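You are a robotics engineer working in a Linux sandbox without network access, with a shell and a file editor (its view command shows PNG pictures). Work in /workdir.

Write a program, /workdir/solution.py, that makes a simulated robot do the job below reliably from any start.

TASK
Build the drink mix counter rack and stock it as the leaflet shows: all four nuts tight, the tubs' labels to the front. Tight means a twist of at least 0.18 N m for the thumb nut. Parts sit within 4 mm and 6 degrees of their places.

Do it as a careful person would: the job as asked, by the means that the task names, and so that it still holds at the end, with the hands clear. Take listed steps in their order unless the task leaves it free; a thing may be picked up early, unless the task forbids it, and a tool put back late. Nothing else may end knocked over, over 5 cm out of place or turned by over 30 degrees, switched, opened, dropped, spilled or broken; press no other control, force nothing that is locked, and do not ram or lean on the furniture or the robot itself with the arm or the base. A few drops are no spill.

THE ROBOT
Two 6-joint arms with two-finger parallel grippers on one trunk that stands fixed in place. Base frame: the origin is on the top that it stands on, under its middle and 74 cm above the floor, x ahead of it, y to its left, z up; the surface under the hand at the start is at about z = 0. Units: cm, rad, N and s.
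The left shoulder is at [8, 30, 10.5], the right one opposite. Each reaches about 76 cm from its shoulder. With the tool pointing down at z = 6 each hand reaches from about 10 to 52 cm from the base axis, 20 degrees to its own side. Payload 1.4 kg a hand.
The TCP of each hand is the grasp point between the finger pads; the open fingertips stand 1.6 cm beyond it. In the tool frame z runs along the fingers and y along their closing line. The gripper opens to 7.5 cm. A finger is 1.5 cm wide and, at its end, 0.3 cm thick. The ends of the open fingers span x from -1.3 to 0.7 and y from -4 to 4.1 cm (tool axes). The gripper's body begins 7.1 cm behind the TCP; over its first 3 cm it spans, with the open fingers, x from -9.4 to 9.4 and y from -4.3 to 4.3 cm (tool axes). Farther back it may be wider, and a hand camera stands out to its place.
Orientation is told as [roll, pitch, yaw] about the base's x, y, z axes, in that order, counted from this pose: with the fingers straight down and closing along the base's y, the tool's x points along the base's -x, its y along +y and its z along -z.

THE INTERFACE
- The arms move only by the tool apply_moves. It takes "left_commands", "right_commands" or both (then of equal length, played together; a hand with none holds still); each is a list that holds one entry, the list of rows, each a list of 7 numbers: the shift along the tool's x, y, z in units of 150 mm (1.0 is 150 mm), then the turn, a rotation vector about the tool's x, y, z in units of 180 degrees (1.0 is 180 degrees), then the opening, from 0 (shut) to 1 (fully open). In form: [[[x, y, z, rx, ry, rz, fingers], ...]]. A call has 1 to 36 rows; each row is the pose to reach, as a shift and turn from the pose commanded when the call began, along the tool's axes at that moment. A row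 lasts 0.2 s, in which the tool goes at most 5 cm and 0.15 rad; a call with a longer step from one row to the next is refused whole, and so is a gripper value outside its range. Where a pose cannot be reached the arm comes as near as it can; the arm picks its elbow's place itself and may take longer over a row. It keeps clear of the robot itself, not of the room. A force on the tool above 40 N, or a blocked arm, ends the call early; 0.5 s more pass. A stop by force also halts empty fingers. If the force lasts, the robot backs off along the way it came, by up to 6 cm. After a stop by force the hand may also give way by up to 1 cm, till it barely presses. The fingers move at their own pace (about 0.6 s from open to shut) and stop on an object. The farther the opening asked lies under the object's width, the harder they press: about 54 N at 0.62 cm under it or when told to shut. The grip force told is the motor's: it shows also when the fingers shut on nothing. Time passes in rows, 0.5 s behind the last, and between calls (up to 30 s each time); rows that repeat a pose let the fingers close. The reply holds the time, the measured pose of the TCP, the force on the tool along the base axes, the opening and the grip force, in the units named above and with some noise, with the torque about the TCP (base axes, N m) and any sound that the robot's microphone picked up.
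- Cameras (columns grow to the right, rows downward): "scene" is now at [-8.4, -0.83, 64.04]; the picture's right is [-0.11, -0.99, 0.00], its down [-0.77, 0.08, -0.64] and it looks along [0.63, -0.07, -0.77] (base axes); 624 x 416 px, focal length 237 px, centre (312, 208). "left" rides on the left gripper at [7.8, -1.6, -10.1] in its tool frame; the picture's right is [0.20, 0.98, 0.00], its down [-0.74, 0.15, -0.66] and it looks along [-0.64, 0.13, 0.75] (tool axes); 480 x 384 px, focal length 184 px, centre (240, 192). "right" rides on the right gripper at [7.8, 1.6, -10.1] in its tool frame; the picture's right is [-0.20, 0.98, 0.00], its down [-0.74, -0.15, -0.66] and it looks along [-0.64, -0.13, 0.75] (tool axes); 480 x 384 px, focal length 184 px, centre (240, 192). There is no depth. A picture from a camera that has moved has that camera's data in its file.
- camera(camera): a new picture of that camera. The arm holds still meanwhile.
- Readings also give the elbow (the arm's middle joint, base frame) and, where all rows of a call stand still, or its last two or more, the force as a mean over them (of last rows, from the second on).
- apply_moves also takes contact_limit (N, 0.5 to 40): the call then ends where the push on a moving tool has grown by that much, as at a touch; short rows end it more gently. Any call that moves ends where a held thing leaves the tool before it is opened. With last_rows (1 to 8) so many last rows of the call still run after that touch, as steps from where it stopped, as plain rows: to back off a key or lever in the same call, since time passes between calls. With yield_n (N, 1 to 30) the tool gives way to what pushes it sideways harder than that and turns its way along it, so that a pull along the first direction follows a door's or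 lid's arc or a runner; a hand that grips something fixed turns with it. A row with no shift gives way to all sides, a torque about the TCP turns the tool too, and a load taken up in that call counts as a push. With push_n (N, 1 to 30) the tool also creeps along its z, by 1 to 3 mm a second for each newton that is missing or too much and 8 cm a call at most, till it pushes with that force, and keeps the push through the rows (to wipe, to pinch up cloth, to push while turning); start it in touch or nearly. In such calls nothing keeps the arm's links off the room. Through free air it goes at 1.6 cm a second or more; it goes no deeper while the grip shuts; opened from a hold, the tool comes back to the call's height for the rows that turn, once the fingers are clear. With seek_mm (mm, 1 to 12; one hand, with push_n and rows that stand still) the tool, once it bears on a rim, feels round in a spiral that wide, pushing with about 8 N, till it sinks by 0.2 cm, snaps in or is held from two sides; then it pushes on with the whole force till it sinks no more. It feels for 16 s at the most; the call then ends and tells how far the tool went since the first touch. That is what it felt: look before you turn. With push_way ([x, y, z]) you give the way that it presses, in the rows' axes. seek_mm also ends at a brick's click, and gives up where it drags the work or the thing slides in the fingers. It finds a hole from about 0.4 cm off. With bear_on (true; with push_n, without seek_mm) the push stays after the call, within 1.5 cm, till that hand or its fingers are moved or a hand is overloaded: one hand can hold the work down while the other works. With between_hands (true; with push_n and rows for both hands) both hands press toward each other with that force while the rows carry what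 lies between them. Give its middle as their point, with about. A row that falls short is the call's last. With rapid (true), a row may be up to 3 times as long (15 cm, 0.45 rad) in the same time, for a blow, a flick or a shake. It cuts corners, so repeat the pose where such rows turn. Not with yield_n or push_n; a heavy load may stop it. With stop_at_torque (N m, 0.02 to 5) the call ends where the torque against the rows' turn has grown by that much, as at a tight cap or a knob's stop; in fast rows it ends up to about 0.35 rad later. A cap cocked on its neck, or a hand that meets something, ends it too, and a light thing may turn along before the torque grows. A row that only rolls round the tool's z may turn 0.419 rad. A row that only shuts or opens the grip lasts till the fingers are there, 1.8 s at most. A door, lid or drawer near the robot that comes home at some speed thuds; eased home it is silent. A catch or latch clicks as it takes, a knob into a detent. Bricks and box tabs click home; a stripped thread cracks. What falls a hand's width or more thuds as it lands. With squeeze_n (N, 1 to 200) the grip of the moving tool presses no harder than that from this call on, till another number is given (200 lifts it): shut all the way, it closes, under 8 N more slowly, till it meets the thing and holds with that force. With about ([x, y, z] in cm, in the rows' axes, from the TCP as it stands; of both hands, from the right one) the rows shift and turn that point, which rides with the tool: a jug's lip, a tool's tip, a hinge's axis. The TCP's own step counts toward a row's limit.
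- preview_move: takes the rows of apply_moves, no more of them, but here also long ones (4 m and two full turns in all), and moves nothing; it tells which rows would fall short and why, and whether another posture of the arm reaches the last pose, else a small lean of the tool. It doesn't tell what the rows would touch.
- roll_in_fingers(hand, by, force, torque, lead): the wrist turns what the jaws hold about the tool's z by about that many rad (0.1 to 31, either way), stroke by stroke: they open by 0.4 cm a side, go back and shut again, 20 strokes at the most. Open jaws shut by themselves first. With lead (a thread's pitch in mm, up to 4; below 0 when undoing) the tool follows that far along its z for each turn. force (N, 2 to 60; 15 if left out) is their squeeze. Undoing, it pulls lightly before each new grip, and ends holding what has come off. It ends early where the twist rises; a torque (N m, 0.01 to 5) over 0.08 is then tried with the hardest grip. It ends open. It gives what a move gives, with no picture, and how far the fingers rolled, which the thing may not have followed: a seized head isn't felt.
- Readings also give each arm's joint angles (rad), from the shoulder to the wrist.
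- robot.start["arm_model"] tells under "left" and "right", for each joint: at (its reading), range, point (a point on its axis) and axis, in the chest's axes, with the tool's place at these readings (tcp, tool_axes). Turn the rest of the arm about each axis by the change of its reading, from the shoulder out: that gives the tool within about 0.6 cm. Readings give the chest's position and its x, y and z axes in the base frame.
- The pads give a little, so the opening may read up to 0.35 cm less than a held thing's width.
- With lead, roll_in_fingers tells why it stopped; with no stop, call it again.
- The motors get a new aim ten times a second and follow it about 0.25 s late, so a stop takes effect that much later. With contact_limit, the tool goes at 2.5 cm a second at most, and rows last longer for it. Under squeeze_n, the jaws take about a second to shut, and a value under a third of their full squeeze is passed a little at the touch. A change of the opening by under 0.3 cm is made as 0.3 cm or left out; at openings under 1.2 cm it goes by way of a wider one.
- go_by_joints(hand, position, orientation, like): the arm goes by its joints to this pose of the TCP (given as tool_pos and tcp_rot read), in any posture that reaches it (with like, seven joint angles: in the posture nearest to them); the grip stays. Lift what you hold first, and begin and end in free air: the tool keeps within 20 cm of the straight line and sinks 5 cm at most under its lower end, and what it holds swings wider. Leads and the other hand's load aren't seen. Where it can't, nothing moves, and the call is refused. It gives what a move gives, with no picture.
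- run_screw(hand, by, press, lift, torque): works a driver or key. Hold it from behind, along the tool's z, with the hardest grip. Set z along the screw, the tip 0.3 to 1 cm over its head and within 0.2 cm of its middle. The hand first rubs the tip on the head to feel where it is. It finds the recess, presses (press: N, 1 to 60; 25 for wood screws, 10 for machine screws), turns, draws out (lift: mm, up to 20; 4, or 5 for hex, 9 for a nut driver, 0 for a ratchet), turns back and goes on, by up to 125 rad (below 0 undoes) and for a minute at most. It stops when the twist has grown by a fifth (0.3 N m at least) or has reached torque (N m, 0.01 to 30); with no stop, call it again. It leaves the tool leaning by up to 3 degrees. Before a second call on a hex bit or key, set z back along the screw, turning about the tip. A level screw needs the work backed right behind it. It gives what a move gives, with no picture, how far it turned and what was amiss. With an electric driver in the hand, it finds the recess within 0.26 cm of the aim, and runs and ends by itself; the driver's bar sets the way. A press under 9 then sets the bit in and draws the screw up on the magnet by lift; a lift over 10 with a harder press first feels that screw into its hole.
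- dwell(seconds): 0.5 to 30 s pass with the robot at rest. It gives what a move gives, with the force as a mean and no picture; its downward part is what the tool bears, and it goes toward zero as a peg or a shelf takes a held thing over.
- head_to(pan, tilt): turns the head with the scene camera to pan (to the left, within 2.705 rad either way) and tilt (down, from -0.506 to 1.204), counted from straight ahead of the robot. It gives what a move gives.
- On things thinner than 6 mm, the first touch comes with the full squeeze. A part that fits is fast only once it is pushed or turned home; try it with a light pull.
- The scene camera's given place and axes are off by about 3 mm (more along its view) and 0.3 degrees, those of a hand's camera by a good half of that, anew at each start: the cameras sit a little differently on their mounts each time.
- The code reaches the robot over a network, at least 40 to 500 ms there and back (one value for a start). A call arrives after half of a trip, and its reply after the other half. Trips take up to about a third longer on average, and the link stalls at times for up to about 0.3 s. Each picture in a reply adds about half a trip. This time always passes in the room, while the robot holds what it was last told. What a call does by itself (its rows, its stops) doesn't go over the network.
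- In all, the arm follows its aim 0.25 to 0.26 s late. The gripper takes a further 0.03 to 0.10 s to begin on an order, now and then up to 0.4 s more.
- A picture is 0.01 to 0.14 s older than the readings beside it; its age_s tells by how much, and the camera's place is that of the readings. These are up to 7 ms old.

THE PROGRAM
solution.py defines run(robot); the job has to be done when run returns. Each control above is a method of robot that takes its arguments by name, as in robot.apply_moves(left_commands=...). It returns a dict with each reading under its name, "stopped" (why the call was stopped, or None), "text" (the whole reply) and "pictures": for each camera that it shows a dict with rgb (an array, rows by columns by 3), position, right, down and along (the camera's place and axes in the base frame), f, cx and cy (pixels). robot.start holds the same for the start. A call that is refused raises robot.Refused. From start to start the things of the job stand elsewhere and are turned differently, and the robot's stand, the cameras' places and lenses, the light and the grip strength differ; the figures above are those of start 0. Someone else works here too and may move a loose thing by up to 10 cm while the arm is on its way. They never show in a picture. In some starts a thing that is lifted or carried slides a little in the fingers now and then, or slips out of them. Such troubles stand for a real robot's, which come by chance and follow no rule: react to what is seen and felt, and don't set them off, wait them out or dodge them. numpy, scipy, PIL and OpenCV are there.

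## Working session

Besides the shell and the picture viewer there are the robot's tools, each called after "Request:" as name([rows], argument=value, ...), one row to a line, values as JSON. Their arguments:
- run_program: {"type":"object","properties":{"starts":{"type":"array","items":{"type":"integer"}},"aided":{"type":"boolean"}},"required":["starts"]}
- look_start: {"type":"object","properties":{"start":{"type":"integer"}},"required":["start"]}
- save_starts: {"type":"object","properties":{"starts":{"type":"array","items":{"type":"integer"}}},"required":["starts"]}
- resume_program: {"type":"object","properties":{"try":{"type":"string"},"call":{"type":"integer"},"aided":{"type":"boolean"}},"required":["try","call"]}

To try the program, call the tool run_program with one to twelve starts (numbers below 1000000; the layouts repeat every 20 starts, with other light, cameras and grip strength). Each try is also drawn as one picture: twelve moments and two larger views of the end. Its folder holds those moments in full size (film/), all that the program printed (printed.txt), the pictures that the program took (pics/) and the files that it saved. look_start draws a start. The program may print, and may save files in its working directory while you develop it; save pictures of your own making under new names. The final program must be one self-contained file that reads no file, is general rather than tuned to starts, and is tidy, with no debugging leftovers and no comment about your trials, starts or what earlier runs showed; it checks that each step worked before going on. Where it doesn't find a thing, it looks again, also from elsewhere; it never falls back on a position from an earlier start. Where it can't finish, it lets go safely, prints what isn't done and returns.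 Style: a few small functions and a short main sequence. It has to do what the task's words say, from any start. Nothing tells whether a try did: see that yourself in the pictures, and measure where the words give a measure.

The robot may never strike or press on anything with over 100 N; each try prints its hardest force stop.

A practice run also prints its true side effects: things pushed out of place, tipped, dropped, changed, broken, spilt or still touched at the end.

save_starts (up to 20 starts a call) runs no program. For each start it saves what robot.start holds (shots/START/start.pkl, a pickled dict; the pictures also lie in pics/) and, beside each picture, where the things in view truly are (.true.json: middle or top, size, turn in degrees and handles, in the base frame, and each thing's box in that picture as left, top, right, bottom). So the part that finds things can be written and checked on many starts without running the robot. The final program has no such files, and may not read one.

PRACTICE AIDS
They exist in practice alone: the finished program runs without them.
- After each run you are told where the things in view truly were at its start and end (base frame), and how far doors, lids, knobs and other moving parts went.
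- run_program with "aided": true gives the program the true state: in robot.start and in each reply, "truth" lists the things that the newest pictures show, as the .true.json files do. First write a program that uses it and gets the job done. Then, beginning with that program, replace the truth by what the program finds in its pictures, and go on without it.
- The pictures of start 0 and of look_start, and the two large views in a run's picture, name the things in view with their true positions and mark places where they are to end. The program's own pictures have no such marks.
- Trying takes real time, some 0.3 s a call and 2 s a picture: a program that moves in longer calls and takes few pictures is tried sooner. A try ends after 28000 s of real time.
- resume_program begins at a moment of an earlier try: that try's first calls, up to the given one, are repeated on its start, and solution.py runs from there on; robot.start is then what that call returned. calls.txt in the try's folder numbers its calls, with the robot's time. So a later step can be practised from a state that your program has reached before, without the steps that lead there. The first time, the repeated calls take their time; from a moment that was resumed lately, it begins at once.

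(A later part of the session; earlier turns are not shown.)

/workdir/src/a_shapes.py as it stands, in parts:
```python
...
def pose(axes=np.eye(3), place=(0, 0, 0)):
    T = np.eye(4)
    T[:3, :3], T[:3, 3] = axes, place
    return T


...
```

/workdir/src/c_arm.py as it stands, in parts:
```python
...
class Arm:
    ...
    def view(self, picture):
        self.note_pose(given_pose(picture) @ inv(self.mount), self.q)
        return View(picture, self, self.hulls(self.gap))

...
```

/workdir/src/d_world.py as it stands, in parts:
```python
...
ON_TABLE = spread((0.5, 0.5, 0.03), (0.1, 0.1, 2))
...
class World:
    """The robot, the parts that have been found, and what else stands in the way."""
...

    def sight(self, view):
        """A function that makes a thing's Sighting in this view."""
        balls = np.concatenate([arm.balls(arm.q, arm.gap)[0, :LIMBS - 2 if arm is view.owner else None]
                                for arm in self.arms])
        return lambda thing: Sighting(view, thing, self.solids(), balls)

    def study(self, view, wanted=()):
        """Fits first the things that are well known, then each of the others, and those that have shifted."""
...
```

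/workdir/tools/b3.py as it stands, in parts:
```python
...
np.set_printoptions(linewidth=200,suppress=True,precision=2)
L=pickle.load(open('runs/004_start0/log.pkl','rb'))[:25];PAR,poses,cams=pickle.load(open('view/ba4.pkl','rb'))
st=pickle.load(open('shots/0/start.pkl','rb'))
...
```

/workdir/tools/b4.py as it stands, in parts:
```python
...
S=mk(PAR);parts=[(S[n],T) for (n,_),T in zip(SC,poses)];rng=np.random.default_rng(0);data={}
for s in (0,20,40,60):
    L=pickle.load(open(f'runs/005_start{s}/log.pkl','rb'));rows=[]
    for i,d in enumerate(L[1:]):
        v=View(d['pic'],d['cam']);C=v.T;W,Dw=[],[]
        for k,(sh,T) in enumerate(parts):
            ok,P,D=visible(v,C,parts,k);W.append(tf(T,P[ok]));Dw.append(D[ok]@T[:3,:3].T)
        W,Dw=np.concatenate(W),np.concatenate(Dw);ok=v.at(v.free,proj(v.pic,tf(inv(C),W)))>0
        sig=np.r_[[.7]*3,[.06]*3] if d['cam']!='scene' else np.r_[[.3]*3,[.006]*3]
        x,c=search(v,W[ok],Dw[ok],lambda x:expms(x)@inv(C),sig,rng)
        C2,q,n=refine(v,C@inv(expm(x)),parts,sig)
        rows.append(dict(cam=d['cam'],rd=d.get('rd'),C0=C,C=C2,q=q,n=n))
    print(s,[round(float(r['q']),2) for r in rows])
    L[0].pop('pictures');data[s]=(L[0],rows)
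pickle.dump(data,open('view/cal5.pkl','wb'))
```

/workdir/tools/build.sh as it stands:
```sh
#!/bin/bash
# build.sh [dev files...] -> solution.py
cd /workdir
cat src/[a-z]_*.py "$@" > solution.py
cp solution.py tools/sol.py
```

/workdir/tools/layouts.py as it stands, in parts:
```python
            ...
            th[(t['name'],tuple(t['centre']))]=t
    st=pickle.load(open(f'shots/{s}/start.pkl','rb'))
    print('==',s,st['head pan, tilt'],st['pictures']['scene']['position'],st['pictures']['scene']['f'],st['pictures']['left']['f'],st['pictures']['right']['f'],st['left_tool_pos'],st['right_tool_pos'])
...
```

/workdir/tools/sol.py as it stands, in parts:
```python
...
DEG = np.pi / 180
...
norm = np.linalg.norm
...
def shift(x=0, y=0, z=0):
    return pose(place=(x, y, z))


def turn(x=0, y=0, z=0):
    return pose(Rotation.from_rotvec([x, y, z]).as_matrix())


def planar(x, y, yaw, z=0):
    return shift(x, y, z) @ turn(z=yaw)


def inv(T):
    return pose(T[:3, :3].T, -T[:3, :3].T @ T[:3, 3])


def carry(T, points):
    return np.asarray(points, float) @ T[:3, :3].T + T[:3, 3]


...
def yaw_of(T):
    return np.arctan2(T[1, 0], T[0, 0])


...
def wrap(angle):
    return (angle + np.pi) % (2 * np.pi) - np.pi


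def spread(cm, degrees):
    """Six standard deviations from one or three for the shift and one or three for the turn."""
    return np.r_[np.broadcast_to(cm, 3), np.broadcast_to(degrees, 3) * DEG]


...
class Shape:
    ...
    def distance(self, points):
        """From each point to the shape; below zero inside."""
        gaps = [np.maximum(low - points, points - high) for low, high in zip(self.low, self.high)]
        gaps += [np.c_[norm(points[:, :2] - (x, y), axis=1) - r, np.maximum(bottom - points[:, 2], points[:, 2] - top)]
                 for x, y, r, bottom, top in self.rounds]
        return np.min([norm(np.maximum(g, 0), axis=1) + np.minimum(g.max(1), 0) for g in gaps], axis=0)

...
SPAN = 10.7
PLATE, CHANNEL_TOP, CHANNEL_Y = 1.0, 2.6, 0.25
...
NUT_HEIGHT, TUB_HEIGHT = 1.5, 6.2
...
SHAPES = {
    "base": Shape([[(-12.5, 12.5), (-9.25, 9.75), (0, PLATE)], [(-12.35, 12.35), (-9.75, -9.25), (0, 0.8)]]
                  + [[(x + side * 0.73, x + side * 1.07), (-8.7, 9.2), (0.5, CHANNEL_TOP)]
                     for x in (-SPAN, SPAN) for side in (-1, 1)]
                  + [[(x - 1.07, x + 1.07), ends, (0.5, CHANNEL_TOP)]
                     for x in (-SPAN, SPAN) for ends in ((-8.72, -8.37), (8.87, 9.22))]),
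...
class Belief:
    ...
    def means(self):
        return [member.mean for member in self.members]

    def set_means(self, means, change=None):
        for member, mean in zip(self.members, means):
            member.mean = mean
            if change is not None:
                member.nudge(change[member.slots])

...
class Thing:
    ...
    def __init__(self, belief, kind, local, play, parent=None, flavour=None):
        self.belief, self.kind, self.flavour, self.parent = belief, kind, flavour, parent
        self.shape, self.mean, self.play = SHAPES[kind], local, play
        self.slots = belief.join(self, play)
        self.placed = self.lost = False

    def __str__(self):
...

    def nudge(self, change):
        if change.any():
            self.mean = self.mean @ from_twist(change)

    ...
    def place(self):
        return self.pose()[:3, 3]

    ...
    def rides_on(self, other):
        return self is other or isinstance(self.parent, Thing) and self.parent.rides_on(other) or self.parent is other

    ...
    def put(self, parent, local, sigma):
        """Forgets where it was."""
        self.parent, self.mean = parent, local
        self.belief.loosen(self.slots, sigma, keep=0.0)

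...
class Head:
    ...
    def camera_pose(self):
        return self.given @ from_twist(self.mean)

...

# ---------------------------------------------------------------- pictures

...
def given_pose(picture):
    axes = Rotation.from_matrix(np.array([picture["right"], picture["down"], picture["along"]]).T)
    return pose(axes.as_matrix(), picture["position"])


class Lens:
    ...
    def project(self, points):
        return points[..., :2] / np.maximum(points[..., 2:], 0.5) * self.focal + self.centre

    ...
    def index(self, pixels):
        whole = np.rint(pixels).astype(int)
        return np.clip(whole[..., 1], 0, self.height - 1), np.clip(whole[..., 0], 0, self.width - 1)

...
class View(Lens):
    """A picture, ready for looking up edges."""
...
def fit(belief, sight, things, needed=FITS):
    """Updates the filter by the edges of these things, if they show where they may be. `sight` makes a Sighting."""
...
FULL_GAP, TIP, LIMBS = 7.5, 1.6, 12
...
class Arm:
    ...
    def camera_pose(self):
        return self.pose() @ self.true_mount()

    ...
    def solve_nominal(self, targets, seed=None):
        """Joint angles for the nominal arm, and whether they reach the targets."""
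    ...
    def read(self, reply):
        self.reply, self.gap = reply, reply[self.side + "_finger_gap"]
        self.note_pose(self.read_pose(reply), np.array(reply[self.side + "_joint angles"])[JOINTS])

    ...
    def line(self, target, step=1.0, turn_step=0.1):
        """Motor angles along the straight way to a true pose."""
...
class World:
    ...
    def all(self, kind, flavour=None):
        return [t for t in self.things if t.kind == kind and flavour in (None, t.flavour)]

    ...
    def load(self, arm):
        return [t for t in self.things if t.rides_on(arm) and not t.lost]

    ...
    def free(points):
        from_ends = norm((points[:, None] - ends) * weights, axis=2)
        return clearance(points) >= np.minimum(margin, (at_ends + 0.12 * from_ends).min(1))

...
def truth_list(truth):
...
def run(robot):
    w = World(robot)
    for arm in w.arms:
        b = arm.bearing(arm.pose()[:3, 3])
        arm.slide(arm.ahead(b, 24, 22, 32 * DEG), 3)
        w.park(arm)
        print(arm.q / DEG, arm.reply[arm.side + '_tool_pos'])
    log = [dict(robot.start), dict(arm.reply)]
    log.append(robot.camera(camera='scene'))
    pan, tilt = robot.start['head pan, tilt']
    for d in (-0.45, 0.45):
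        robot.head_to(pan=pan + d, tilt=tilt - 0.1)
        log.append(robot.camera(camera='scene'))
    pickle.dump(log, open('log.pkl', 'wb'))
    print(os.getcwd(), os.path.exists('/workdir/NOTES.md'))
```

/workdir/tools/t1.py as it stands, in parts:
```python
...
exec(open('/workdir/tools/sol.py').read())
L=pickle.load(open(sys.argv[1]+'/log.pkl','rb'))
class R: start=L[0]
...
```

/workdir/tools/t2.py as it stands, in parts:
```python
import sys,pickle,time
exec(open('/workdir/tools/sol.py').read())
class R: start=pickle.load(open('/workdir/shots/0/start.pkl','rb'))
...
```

View /workdir/view/a.png

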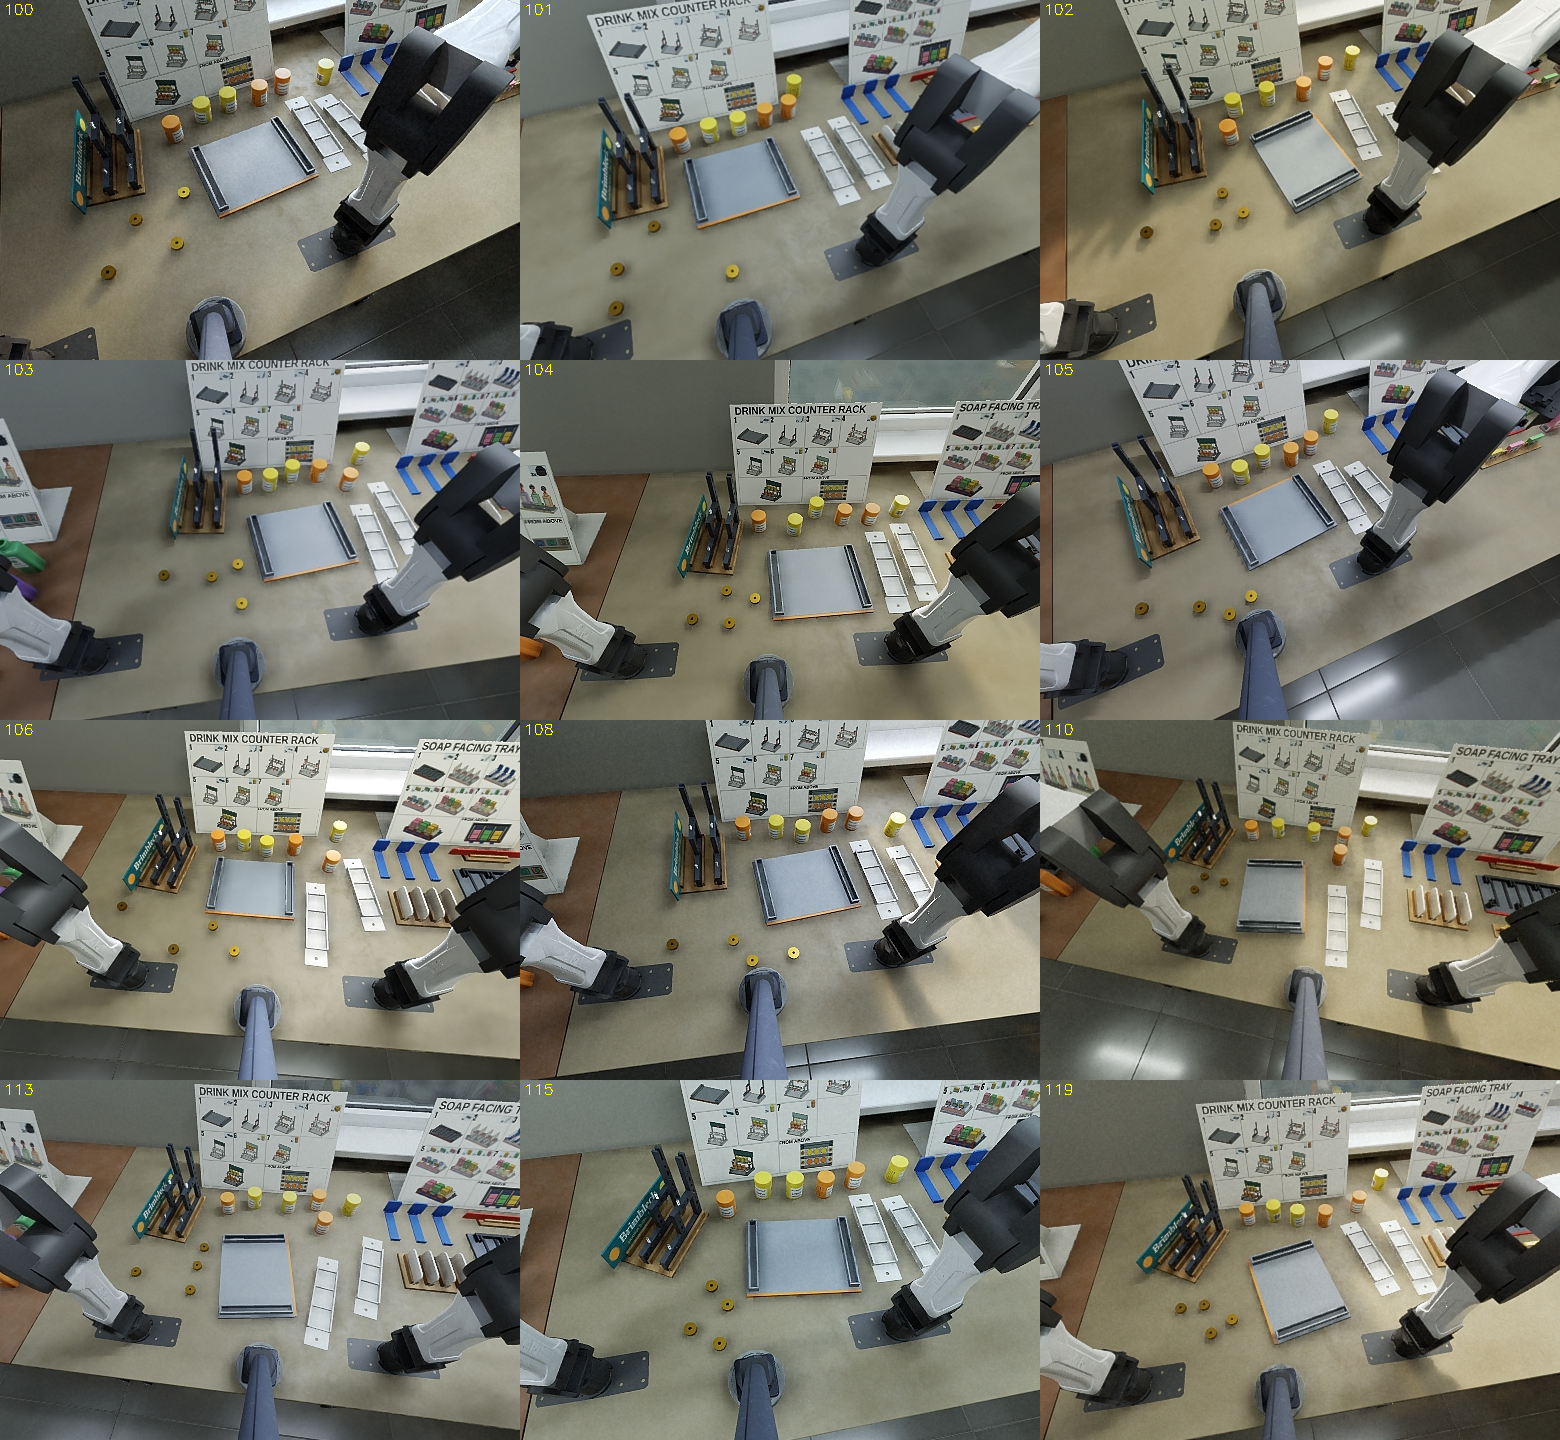

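```bash
cd /workdir; cat > tools/t3.py <<'EOF'
import sys,pickle,time,glob
exec(open('/workdir/tools/sol.py').read())
P={'base':{'plate':[(x,y,1) for x in (-7,0,7) for y in (-7,0,7)],'strip':[(x,-9.5,.8) for x in range(-10,11,4)],'chan':[(x,y,1.8) for x in(-10.7,10.7) for y in (-6,0,6)]},
'shelf':{'top':[(x,y,.4) for x in (-11.7,-9.5,9.5,11.7,-5.3,0,5.3) for y in (-1,1)]},
'nut':{'top':[(.8*np.cos(a),.8*np.sin(a),1.5) for a in range(6)]},
'tub':{'top':[(1.2*np.cos(a),1.2*np.sin(a),6.2) for a in range(6)]},
'sign':{'f':[(x,0,z) for x in range(-11,12,2) for z in (2.5,6.6)]},
'frame':{'f':[(0,7.6,z) for z in range(4,18,2)]}}
S={}
ims=[]
def add(p,truth,tag,v=None):
    v=v or View(p,None);C=inv(given_pose(p)) if v.owner is None else inv(v.owner.camera_pose())
    lg=np.log(v.smooth+6);f=np.dstack([lg[...,0]-lg[...,1],lg[...,2]-lg[...,1],lg[...,1]])
    g=np.array([(x,y,0) for x in range(0,52,2) for y in range(-40,40,2)]);c=carry(C,g);px=v.project(c);ok=v.free[v.index(px)]&(c[:,2]>3)
    tab=np.median(f[v.index(px[ok])],0);S.setdefault(tag+'table',[]).append(tab)
    for k,fl,T,e in truth:
        for n,pts in P.get(k,{}).items():
            c=carry(C@T,pts);px=v.project(c);ok=v.free[v.index(px)]&(c[:,2]>3)
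            if ok.all(): S.setdefault(tag+k+n+(fl or ''),[]).append(np.median(f[v.index(px)],0)-tab)
        if k=='frame':
            px=v.project(carry(C@T,[(x,-9,0) for x in (-1,0,1)]));S.setdefault(tag+'wood',[]).append(np.median(f[v.index(px)],0)-tab)
for d in sorted(glob.glob('/workdir/runs/008_*')):
    L=pickle.load(open(d+'/log.pkl','rb'))
    for r in L[2:]: add(r['pictures']['scene'],truth_list(r['truth']),'S ')
    if d[-3:] in('103','104','110','102'):
        im=0
        for r in L[2:]:
            p=r['pictures']['scene'];v=Lens(p);X,Y=np.meshgrid(np.arange(80,-10,-.25),np.arange(80,-80,-.25),indexing='ij')
            px=v.project(carry(inv(given_pose(p)),np.dstack([X,Y,0*X]))).astype(np.float32);i=cv2.remap(p['rgb'][:,:,::-1].copy(),px,None,1);im=np.where(i>0,i,im)
        for k in range(0,640,40): im[::4,k]=255;im[k%360,::4]=255
        ims.append(im)
cv2.imwrite('view/a.png',np.vstack([np.hstack(ims[:2]),np.hstack(ims[2:])]))
for s in range(20):
    st=pickle.load(open(f'shots/{s}/start.pkl','rb'))
    import json
    add(st['pictures']['scene'],truth_list(json.load(open(glob.glob(f'shots/{s}/pics/*scene.true.json')[0]))),'S ')
for k,v in sorted(S.items()): v=np.array(v);print(k,len(v),*np.percentile(v,[8,50,92],axis=0).T)
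EOF
python3 tools/t3.py
```

```text
Traceback (most recent call last):
  File "/workdir/tools/t3.py", line 36, in <module>
    add(st['pictures']['scene'],truth_list(json.load(open(glob.glob(f'shots/{s}/pics/*scene.true.json')[0]))),'S ')
                                ~~~~~~~~~~^^^^^^^^^^^^^^^^^^^^^^^^^^^^^^^^^^^^^^^^^^^^^^^^^^^^^^^^^^^^^^^^^^^
  File "<string>", line 989, in truth_list
TypeError: string indices must be integers, not 'str'
```

View /workdir/view/a.png

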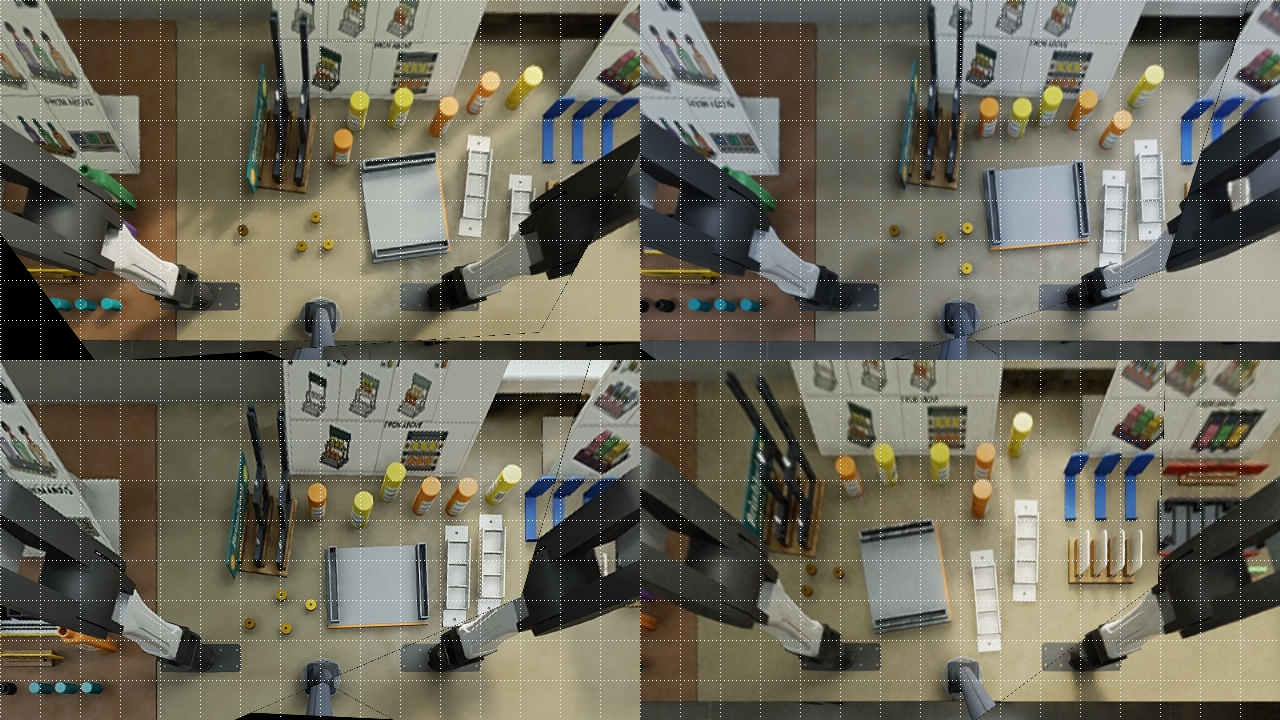

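```bash
cd /workdir; python3 - <<'EOF'
s=open('tools/t3.py').read()
a=s.index("for s in range(20):");b=s.index("for k,v in sorted(S")
s=s[:a]+'''for s in (0,20,40,60):
    L=pickle.load(open(f'runs/005_start{s}/log.pkl','rb'))
    class R: start=L[0]
    w=World(R);TL=truth_list(L[0]['truth'])
    for k,fl,T,e in TL: w.add(k,T,flavour=fl)
    w.study(w.head.view(L[0]['pictures']['scene']))
    for i,d in enumerate(L[1:],1):
        if 'rd' in d:
            for a in w.arms: a.read(d['rd'])
        o={'left':w.left,'right':w.right,'scene':w.head}[d['cam']]
        v=o.view(d['pic']);seen=w.study(v)
        if i%2: add(d['pic'],[(t.kind,t.flavour,t.pose(),0) for t,s in seen.items() if s.fits and s.count>45],'H ',v)
'''+s[b:]
open('tools/t3.py','w').write(s)
EOF
python3 tools/t3.py
```

```text
H basechan 24 [-0.15 -0.1  -0.07] [0.09 0.18 0.25] [-0.73 -0.37 -0.14]
H baseplate 18 [-0.11 -0.08 -0.06] [0.11 0.18 0.22] [0.14 0.3  0.49]
H basestrip 48 [0.13 0.2  0.31] [-0.71 -0.43 -0.13] [0.04 0.21 0.4 ]
H framef 31 [-0.16 -0.12 -0.09] [0.18 0.23 0.27] [-1.57 -1.28 -0.82]
H nuttop 172 [-0.01  0.15  0.25] [-1.35 -1.03 -0.19] [-0.69 -0.03  0.57]
H shelftop 25 [-0.07 -0.05 -0.03] [0.08 0.13 0.19] [0.27 0.41 0.52]
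H signf 16 [-0.74 -0.48 -0.35] [0.08 0.13 0.18] [-0.61 -0.38 -0.21]
H table 100 [-0.02  0.02  0.1 ] [-0.26 -0.13 -0.03] [4.69 4.87 5.02]
H tubtoplemon 74 [-0.04 -0.02  0.  ] [-0.76 -0.35 -0.14] [0.36 0.5  0.67]
H tubtoporange 82 [0.08 0.16 0.25] [-0.6  -0.29 -0.06] [0.15 0.34 0.55]
H wood 78 [0.16 0.21 0.33] [-0.57 -0.3  -0.18] [-1.36 -0.67 -0.15]
S basechan 36 [-0.15 -0.13 -0.1 ] [0.18 0.22 0.25] [-0.61 -0.45 -0.21]
S baseplate 36 [-0.11 -0.09 -0.07] [0.15 0.19 0.23] [0.11 0.26 0.41]
S basestrip 36 [0.05 0.11 0.24] [-0.39 -0.08  0.06] [-0.09  0.2   0.4 ]
S framef 70 [-0.18 -0.13 -0.08] [0.15 0.22 0.28] [-1.69 -1.34 -0.99]
S nuttop 140 [0.09 0.19 0.21] [-1.11 -0.93 -0.73] [-0.7  -0.22  0.31]
S shelftop 70 [-0.06 -0.04 -0.02] [0.1  0.13 0.19] [0.38 0.48 0.63]
S signf 34 [-0.76 -0.59 -0.31] [0.08 0.14 0.18] [-0.82 -0.54 -0.22]
S table 36 [-0.01  0.02  0.06] [-0.22 -0.12 -0.09] [4.79 4.9  5.02]
S tubtoplemon 108 [-0.04 -0.01  0.01] [-0.79 -0.6   0.03] [0.35 0.49 0.65]
S tubtoporange 108 [0.09 0.19 0.28] [-0.73 -0.44 -0.07] [0.13 0.27 0.49]
S wood 72 [0.14 0.18 0.21] [-0.32 -0.24 -0.16] [-0.78 -0.49 -0.24]
```

```bash
cd /workdir; cat > tools/t4.py <<'EOF'
import sys,pickle,time,glob
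exec(open('/workdir/tools/sol.py').read())
A=np.arange(-180,180,2)*DEG;Z=np.arange(6.2,0,-.07)
acc={}
for run in ['005_start20','005_start60','005_start0','004_start0']:
    L=pickle.load(open(f'runs/{run}/log.pkl','rb'))
    if run[:3]=='004': L=[dict(L0)]+L[0:]
    else: L0=L[0]
    class R: start=L0
    if run[:3]=='005':
        w=World(R);TL=truth_list(L0['truth']);yaw={}
        for k,fl,T,e in TL: yaw[w.add(k,T,flavour=fl)]=e['yaw']
        w.study(w.head.view(L0['pictures']['scene']))
    for i,d in enumerate(L[1:],1):
        if 'pic' not in d or d['cam']=='scene': continue
        if 'rd' in d:
            for a in w.arms: a.read(d['rd'])
        o={'left':w.left,'right':w.right}[d['cam']]
        if 'rd' not in d:
            o.q=o.solve_nominal((given_pose(d['pic'])@inv(o.mount))[None])[0][0];o.gap=7.5
        v=o.view(d['pic']);seen=w.study(v)
        for t,s in seen.items():
            if t.kind=='tub' and s.fits and s.count>60:
                a,z=np.meshgrid(A+yaw[t]*DEG,Z);r=np.where(z>4.5,2.13,1.95)
                n=np.dstack([np.cos(a),np.sin(a),0*a]);P=t.place()+n*r[...,None]+np.dstack([0*a,0*a,z])
                C=o.camera_pose();ray=C[:3,3]-P;dist=norm(ray,axis=2);f=(ray*n).sum(2)/dist
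                px=v.project(carry(inv(C),P)).astype(np.float32);im=cv2.remap(v.rgb,px,None,cv2.INTER_CUBIC).astype(float)
                wt=(np.maximum(f,0)/dist*20)**6*v.free[v.index(px)]
                x=acc.setdefault(t.flavour,[0,0]);x[0]=x[0]+im*wt[...,None];x[1]=x[1]+wt
out=np.vstack([a/(b[...,None]+1e-20) for a,b in acc.values()]).astype(np.uint8)[:,:,::-1]
out=cv2.resize(out,None,fx=5,fy=3,interpolation=cv2.INTER_CUBIC)
for k in range(-180,180,30): cv2.putText(out,str(k),((k+180)*5//2,12),0,.4,(255,0,0));cv2.line(out,((k+180)*5//2,0),((k+180)*5//2,20),(255,0,0))
cv2.imwrite('view/a.png',out)
EOF
python3 tools/t4.py
```

```text
(no output)
```

View /workdir/view/a.png

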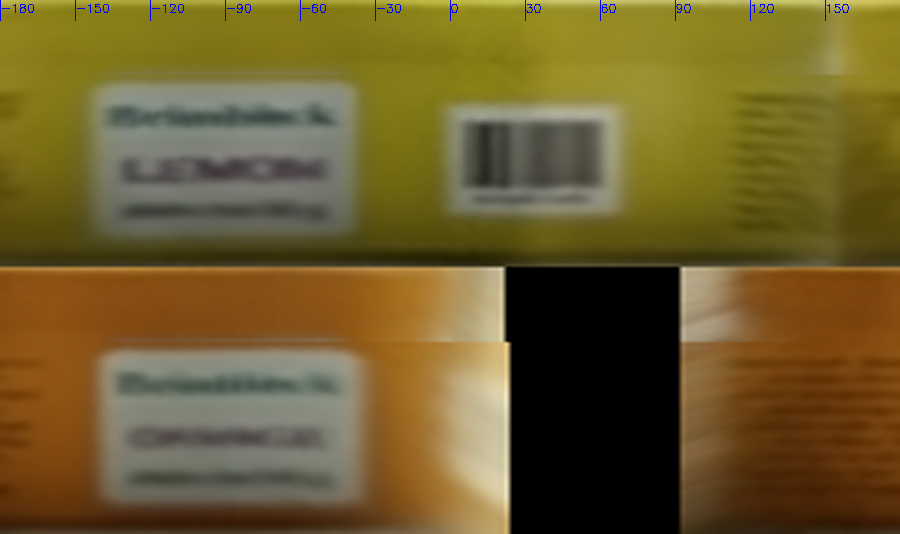

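```bash
cd /workdir; cat > src/e_find.py <<'EOF'


# ---------------------------------------------------------------- finding the parts

def grid(*axes):
    return np.array(list(itertools.product(*axes)), float)


def ring(radius, z, count=8):
    return np.array([(radius * np.cos(a), radius * np.sin(a), z) for a in np.arange(count) * 2 * np.pi / count])


# Ranges of log(red / green), log(blue / green) and log(green), each counted from the table's.
TINTS = {"grey": ((-0.2, -0.03), (0.07, 0.4), (-0.15, 0.9)), "dark": ((-0.3, 0), (0.05, 0.45), (-3, -0.1)),
         "white": ((-0.12, 0.03), (0.04, 0.3), (0.2, 1.2)), "teal": ((-2, -0.2), (-0.1, 0.4), (-1.5, 0.3)),
         "brass": ((0.02, 0.4), (-3, -0.35), (-1.3, 0.8)), "fruit": ((-0.12, 0.7), (-3, -0.22), (-0.6, 1))}
IN_HOLDER = [("frame", shift(5.2, 0, PLATE)), ("frame", shift(0, 0, PLATE)), ("sign", planar(-5.2, 0, np.pi / 2, PLATE))]
# For each kind: a tint, points that show it, and their weight. Points of negative weight must not show it.
PATCHES = {
    "base": [("grey", grid((-8, -4, 0, 4, 8), (-8, -4, 0, 4, 8.5), [PLATE]), 0.6),
             ("dark", grid((-SPAN, SPAN), range(-7, 9, 3), [1.8]), 0.4),
             ("grey", grid((-8, -4, 0, 4, 8), (-11.5, 12), [PLATE]), -0.3)],
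    "holder": [("teal", grid([-5.2], range(-11, 12, 2), (3.5, 7.5)), 0.5),
               ("dark", np.r_[grid((0, 5.2), [7.6], range(4, 20, 3)), grid((0, 5.2), range(-7, 8, 3), [3])], 0.5)],
    "shelf": [("white", grid(np.linspace(-11.7, 11.7, 9), (-1.7, 0, 1.7), [0.6]), 1),
              ("white", np.r_[grid((-10.5, 0, 10.5), (-4, 4), [0.4]), grid((-14, 14), (-2, 0, 2), [0.4])], -0.7)],
    "tub": [("fruit", np.r_[ring(1.3, TUB_HEIGHT), ring(1.5, 4.8), ring(1.5, 1)], 1), ("fruit", ring(3.9, 5), -0.4)],
    "nut": [("brass", ring(0.8, 1.3), 1), ("brass", ring(2.4, 1), -0.8)],
}
NEEDED = {"base": 1, "holder": 1, "shelf": 2, "tub": 6, "nut": 4}
TABLE = grid(np.arange(3, 66, 0.6), np.arange(-60, 58, 0.6), [0])


class Colours:
    """A view's colours, counted from those of the table, and where the arms hide it."""

    def __init__(self, world, view):
        self.view, self.to_camera = view, inv(view.owner.camera_pose())
        arms = np.uint8(~view.free)
        for ball in world.balls_in(view):
            centre = carry(self.to_camera, ball[:3])
            if centre[2] > ball[3]:
                cv2.circle(arms, np.int32(view.project(centre)), int(view.focal * ball[3] / centre[2]), 1, -1)
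        self.free = arms == 0
        red, green, blue = np.log(view.smooth + 6).transpose(2, 0, 1)
        self.logs = np.dstack([red - green, blue - green, green])
        values, shown = self.at(self.logs, grid(range(0, 52), range(-40, 40), [0]))
        if shown.any():
            self.logs -= np.median(values[shown], axis=0)

    def at(self, image, points):
        """The image's values at these points of the room, and which of them show."""
        points = carry(self.to_camera, points)
        index = self.view.index(self.view.project(points))
        return image[index], self.free[index] & (points[..., 2] > 3)

    def tint(self, name):
        low, high = np.array(TINTS[name]).T
        return cv2.GaussianBlur(np.float32(((self.logs > low) & (self.logs < high)).all(2)), (0, 0), 0.7)

    def likely_poses(self, kind, places):
        """The best of these places for that kind of part by colour, each with its best turn and its score."""
        shape, tints = SHAPES[kind], {name: self.tint(name) for name, _, _ in PATCHES[kind]}
        yaws = [0] if shape.round else np.arange(0, 360 if kind == "holder" else 180, 7.5) * DEG
        places = places if shape.round else places[np.unique(np.round(places / 1.3), axis=0, return_index=True)[1]]
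        scores = np.zeros((len(places), len(yaws)))
        for (k, yaw), (name, points, weight) in itertools.product(enumerate(yaws), PATCHES[kind]):
            values, shown = self.at(tints[name], places[:, None] + carry(turn(z=yaw), points))
            scores[:, k] += weight * np.where(shown, values, 0.3).mean(1)
        for _ in range(16):
            best, k = np.unravel_index(scores.argmax(), scores.shape)
            if scores[best, k] < 0.3:
                return
            yield shift(*places[best]) @ turn(z=yaws[k]), scores[best, k]
            scores[norm(places - places[best], axis=1) < 2.5] = 0

    def flavour(self, tub):
        values, shown = self.at(self.logs, carry(tub.pose(), tub.shape.points * [0.7, 0.7, 1]))
        strongest = values[np.argsort(np.where(shown, values[:, 1], 9))[:len(values) // 3]]
        return "orange" if np.median(strongest[:, 0]) > 0.11 else "lemon"

    def front_shows(self, base):
        """Above zero if the orange edge lies where the base's front is taken to be."""
        redness = []
        for side in (-1, 1):
            points = grid(range(-11, 12), side * np.arange(9.1, 10, 0.2), [0.7]).reshape(23, -1, 3)
            values, shown = self.at(self.logs[..., 0] - 0.3 * self.logs[..., 1], carry(base.pose(), points))
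            redness.append(np.median(np.where(shown, values, 0.1).max(1)))
        return redness[0] - redness[1]


def search(world, view, thing, within=np.inf):
    """Looks for a part that lies on the table, at most that far from its last place. Tells if it was found."""
    places = TABLE[norm(TABLE[:, :2] - thing.place()[:2], axis=1) < within]
    for other in world.things:
        if not other.lost and not other.rides_on(thing):
            places = places[other.shape.distance(carry(inv(other.pose()), places + [0, 0, 0.3])) > 0.9]
    colours, sight, belief = Colours(world, view), world.sight(view), world.belief
    group, yaw = [t for t in world.things if t.rides_on(thing)], yaw_of(thing.pose())
    before, results = (belief.means(), belief.cov.copy(), thing.parent, thing.lost), []
    for guess, score in colours.likely_poses(thing.kind, places) if len(places) else ():
        if results and score < max(results)[0] - 1.1:
            break
        if thing.kind == "base" and np.cos(yaw_of(guess) - yaw) < 0:
            guess = guess @ turn(z=np.pi)
        thing.put(None, guess, ON_TABLE * [2, 2, 1, 1, 1, 2.5])
        thing.lost = False
        seen = fit(belief, sight, group).get(thing)
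        flavour = colours.flavour(thing) if thing.kind == "tub" else None
        if seen and seen.fits and seen.count > 25 and thing.flavour in (None, flavour):
            results.append((score + seen.quality, len(results), belief.means(), belief.cov, flavour))
        belief.set_means(before[0])
        belief.cov, thing.parent, thing.lost = before[1].copy(), *before[2:]
    if results:
        *_, means, belief.cov, thing.flavour = max(results)
        belief.set_means(means)
        thing.parent, thing.lost, thing.label_seen = None, False, False
    return bool(results)


def survey(world, things, within=np.inf):
    """Searches for these parts with the scene camera, also turning the head. Returns those not found."""
    pan, tilt = world.robot.start["head pan, tilt"]
    for more_pan, more_tilt in ((0, 0), (-0.4, -0.1), (0.4, 0)):
        world.robot.head_to(pan=pan + more_pan, tilt=min(tilt + more_tilt, 1.2))
        view = world.view(world.head)
        world.study(view)
        things = [thing for thing in things if not search(world, view, thing, within)]
        if not things:
            break
    return things
EOF
python3 - <<'EOF'
p='/workdir/src/d_world.py';s=open(p).read()
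s=s.replace('''    def sight(self, view):
        """A function that makes a thing's Sighting in this view."""
        balls = np.concatenate([arm.balls(arm.q, arm.gap)[0, :LIMBS - 2 if arm is view.owner else None]
                                for arm in self.arms])
''','''    def balls_in(self, view):
        return np.concatenate([arm.balls(arm.q, arm.gap)[0, :LIMBS - 2 if arm is view.owner else None]
                               for arm in self.arms])

    def sight(self, view):
        """A function that makes a thing's Sighting in this view."""
        balls = self.balls_in(view)
''')
open(p,'w').write(s)
p='/workdir/src/b_belief.py';s=open(p).read()
s=s.replace("        self.placed = self.lost = False\n","        self.placed = self.label_seen = False\n        self.missing = True\n")
s=s.replace("""    def nudge(self, change):
        if change.any():""","""    @property
    def lost(self):
        return self.missing or isinstance(self.parent, Thing) and self.parent.lost

    def nudge(self, change):
        if change.any():""")
open(p,'w').write(s)
p='/workdir/src/e_find.py';s=open(p).read()
s=s.replace("thing.parent, thing.lost)","thing.parent, thing.missing)").replace("thing.lost = False","thing.missing = False").replace("thing.parent, thing.lost =","thing.parent, thing.missing =").replace("thing.parent, thing.lost, thing.label_seen","thing.parent, thing.missing, thing.label_seen")
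s+='''

def expect_parts(world):
    """Enters the parts of the job, all still missing. Returns those that lie on the table."""
    parts = [world.add(kind, np.eye(4)) for kind, count in NEEDED.items() for _ in range(count)]
    for kind, local in IN_HOLDER:
        world.add(kind, local, PLAY_IN_SLOT[kind], world.all("holder")[0]).missing = False
    return parts
'''
s=s.replace("# For each kind: a tint,","PLAY_IN_SLOT = {\"frame\": spread((0.1, 0.15, 0.03), (0.2, 1.2, 0.5)), \"sign\": spread((0.4, 0.1, 0.03), (2, 0.2, 0.4))}\n# For each kind: a tint,")
open(p,'w').write(s)
EOF
cat > tools/t5.py <<'EOF'
import sys,pickle,time,glob
exec(open('/workdir/tools/sol.py').read())
for d in sorted(glob.glob(sys.argv[1])):
    L=pickle.load(open(d+'/log.pkl','rb'))
    class R:
        start=L[0];k=1
        def head_to(**k): pass
        def camera(camera): R.k+=1;return L[R.k]
    w=World(R);t0=time.time()
    for a in w.arms: a.read(L[1])
    miss=survey(w,expect_parts(w))
    TL=truth_list(L[2]['truth']+L[3]['truth']);o=[]
    for t in w.things:
        c=[(norm(T[:2,3]-t.place()[:2]),wrap(yaw_of(T)-yaw_of(t.pose()))/DEG,fl) for k,fl,T,e in TL if k==t.kind]
        if c and not t.lost:
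            e,y,fl=min(c);y=0 if t.shape.round else (y+90)%180-90 if t.kind in('shelf','base') else y
            if e>.9 or abs(y)>2 or fl!=t.flavour: o.append(f'{t}:{e:.1f},{y:.0f}')
            if t.kind=='base': by=min(c)[1]
    v=w.head.view(L[R.k]['pictures']['scene'])
    print(d[-3:],'%.1fs'%(time.time()-t0),R.k-1,[str(t) for t in miss],o,'front %.2f %.0f'%(Colours(w,v).front_shows(w.all('base')[0]),by))
EOF
tools/build.sh dev/dev.py; python3 tools/t5.py 'runs/008_*'
```

```text
100 8.3s 3 [] ['shelf:4.8,-2'] front -0.24 -180
101 6.3s 1 [] ['base:1.9,-0', 'shelf:1.3,0', 'shelf:1.4,0', 'lemon tub:1.5,0', 'lemon tub:1.6,0', 'orange tub:1.4,0', 'orange tub:1.5,0', 'orange tub:1.6,0', 'lemon tub:1.3,0', 'nut:1.4,0', 'nut:1.4,0', 'nut:1.4,0', 'nut:1.3,0', 'frame:1.5,-0', 'frame:1.4,0', 'sign:1.3,0'] front -0.34 180
102 7.7s 3 [] [] front 0.24 -0
103 6.3s 1 [] [] front 0.38 -0
104 6.0s 1 [] ['lemon tub:1.0,0', 'lemon tub:1.0,0'] front 0.46 -0
105 6.4s 2 [] ['shelf:42.4,3', 'lemon tub:0.9,0', 'orange tub:1.0,0', 'orange tub:0.9,0', 'lemon tub:1.0,0', 'orange tub:1.0,0', 'lemon tub:1.3,0'] front -0.33 180
106 4.3s 1 [] ['base:1.4,0', 'shelf:0.9,-0', 'orange tub:1.2,0', 'lemon tub:1.2,0', 'orange tub:1.2,0', 'lemon tub:1.1,0', 'orange tub:1.3,0', 'lemon tub:1.3,0', 'nut:1.0,0', 'frame:1.0,-0', 'frame:1.0,-0'] front -0.25 -180
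108 5.2s 1 [] [] front 0.41 0
110 4.8s 1 [] ['nut:84.7,0'] front 0.23 0
113 4.6s 1 [] ['orange tub:1.0,0', 'nut:0.9,0', 'nut:0.9,0', 'nut:1.1,0', 'frame:1.0,-0', 'frame:1.0,-0', 'sign:1.0,-0'] front 0.19 -0
115 4.3s 1 [] [] front -0.59 -180
119 5.1s 1 [] ['shelf:0.9,0', 'lemon tub:1.0,0', 'orange tub:1.0,0', 'lemon tub:1.1,0', 'lemon tub:1.1,0', 'orange tub:1.0,0', 'frame:0.9,0', 'frame:0.9,0'] front -0.34 -180
```

```bash
cd /workdir; cat > tools/t6.py <<'EOF'
import sys,pickle,time,glob
src=open('/workdir/tools/sol.py').read().replace("        if seen and seen.fits and seen.count > 25","        if seen: LOGS.append((thing.kind,thing.place()[:2].copy(),score,seen.quality,seen.count))\n        if seen and seen.fits and seen.count > 25")
exec(src)
S={}
for d in sorted(glob.glob(sys.argv[1])):
    L=pickle.load(open(d+'/log.pkl','rb'));LOGS=[]
    class R:
        start=L[0];k=1
        def head_to(**k): pass
        def camera(camera): R.k+=1;return L[R.k]
    w=World(R);t0=time.time()
    for a in w.arms: a.read(L[1])
    miss=survey(w,expect_parts(w))
    TL=truth_list(L[2]['truth']+L[3]['truth'])
    for kind,p,sc,q,n in LOGS:
        e=min(norm(T[:2,3]-p) for k,fl,T,e in TL if k==kind or kind=='holder' and k=='frame')
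        S.setdefault((kind,e<2),[]).append((sc,q,n,sc+q,int(d[-3:]),*p))
for k,v in sorted(S.items()):
    v=np.array(v);v=v[np.argsort(v[:,3])];print(k,len(v));print(v[:3] if k[1] else v[-3:])
EOF
python3 tools/t6.py 'runs/008_*'
```

```text
('base', np.False_) 25
[[  0.59   0.4  306.     0.99 103.    64.8   -9.6 ]
 [  0.59   0.42 318.     1.01 100.    64.8   -4.2 ]
 [  0.58   0.58 224.     1.16 100.    32.7  -42.26]]
('base', np.True_) 53
[[  0.5    0.69 311.     1.19 105.    25.82 -13.28]
 [  0.51   0.69 311.     1.2  104.    22.52 -13.67]
 [  0.59   0.62 311.     1.21 105.    26.73 -12.95]]
('holder', np.False_) 41
[[  0.66   0.51 241.     1.16 103.    47.5    6.29]
 [  0.62   0.54 250.     1.17 104.    50.4   15.  ]
 [  0.66   0.61 208.     1.26 104.    42.98  14.13]]
('holder', np.True_) 35
[[  0.48   0.73 206.     1.21 101.    39.12  16.06]
 [  0.6    0.63 186.     1.24 110.    39.26  42.81]
 [  0.53   0.78 221.     1.31 105.    35.45  14.08]]
('nut', np.False_) 11
[[  0.82   0.68  28.     1.5  106.    62.25 -57.16]
 [  0.83   0.77  30.     1.6  113.    61.   -55.31]
 [  0.81   0.84  31.     1.65 113.    60.68 -55.04]]
('nut', np.True_) 115
[[  0.83   0.89  38.     1.72 108.     8.02  -7.92]
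 [  0.83   0.89  38.     1.72 108.     8.04  -7.92]
 [  0.86   0.89  38.     1.76 108.     8.04  -7.93]]
('shelf', np.False_) 295
[[  0.61   0.63 179.     1.25 115.    64.4  -18.98]
 [  0.62   0.68 164.     1.3  115.    30.95 -41.72]
 [  0.59   0.71 181.     1.31 108.    31.72 -33.44]]
('shelf', np.True_) 67
[[  0.41   0.74  87.     1.15 102.    24.55 -49.21]
 [  0.53   0.68 144.     1.21 103.    33.27 -47.24]
 [  0.61   0.64 107.     1.24 108.    23.81 -43.75]]
('tub', np.False_) 56
[[  0.87   0.79  57.     1.66 101.    60.07 -32.67]
 [  0.81   0.86  66.     1.67 105.    52.49 -41.56]
 [  0.81   0.86  66.     1.67 105.    52.53 -41.55]]
('tub', np.True_) 349
[[  0.42   0.7   46.     1.12 106.    50.28  -9.49]
 [  0.41   0.77  66.     1.18 104.    40.37  -9.55]
 [  0.39   0.8   66.     1.2  104.    40.18  -9.5 ]]
```

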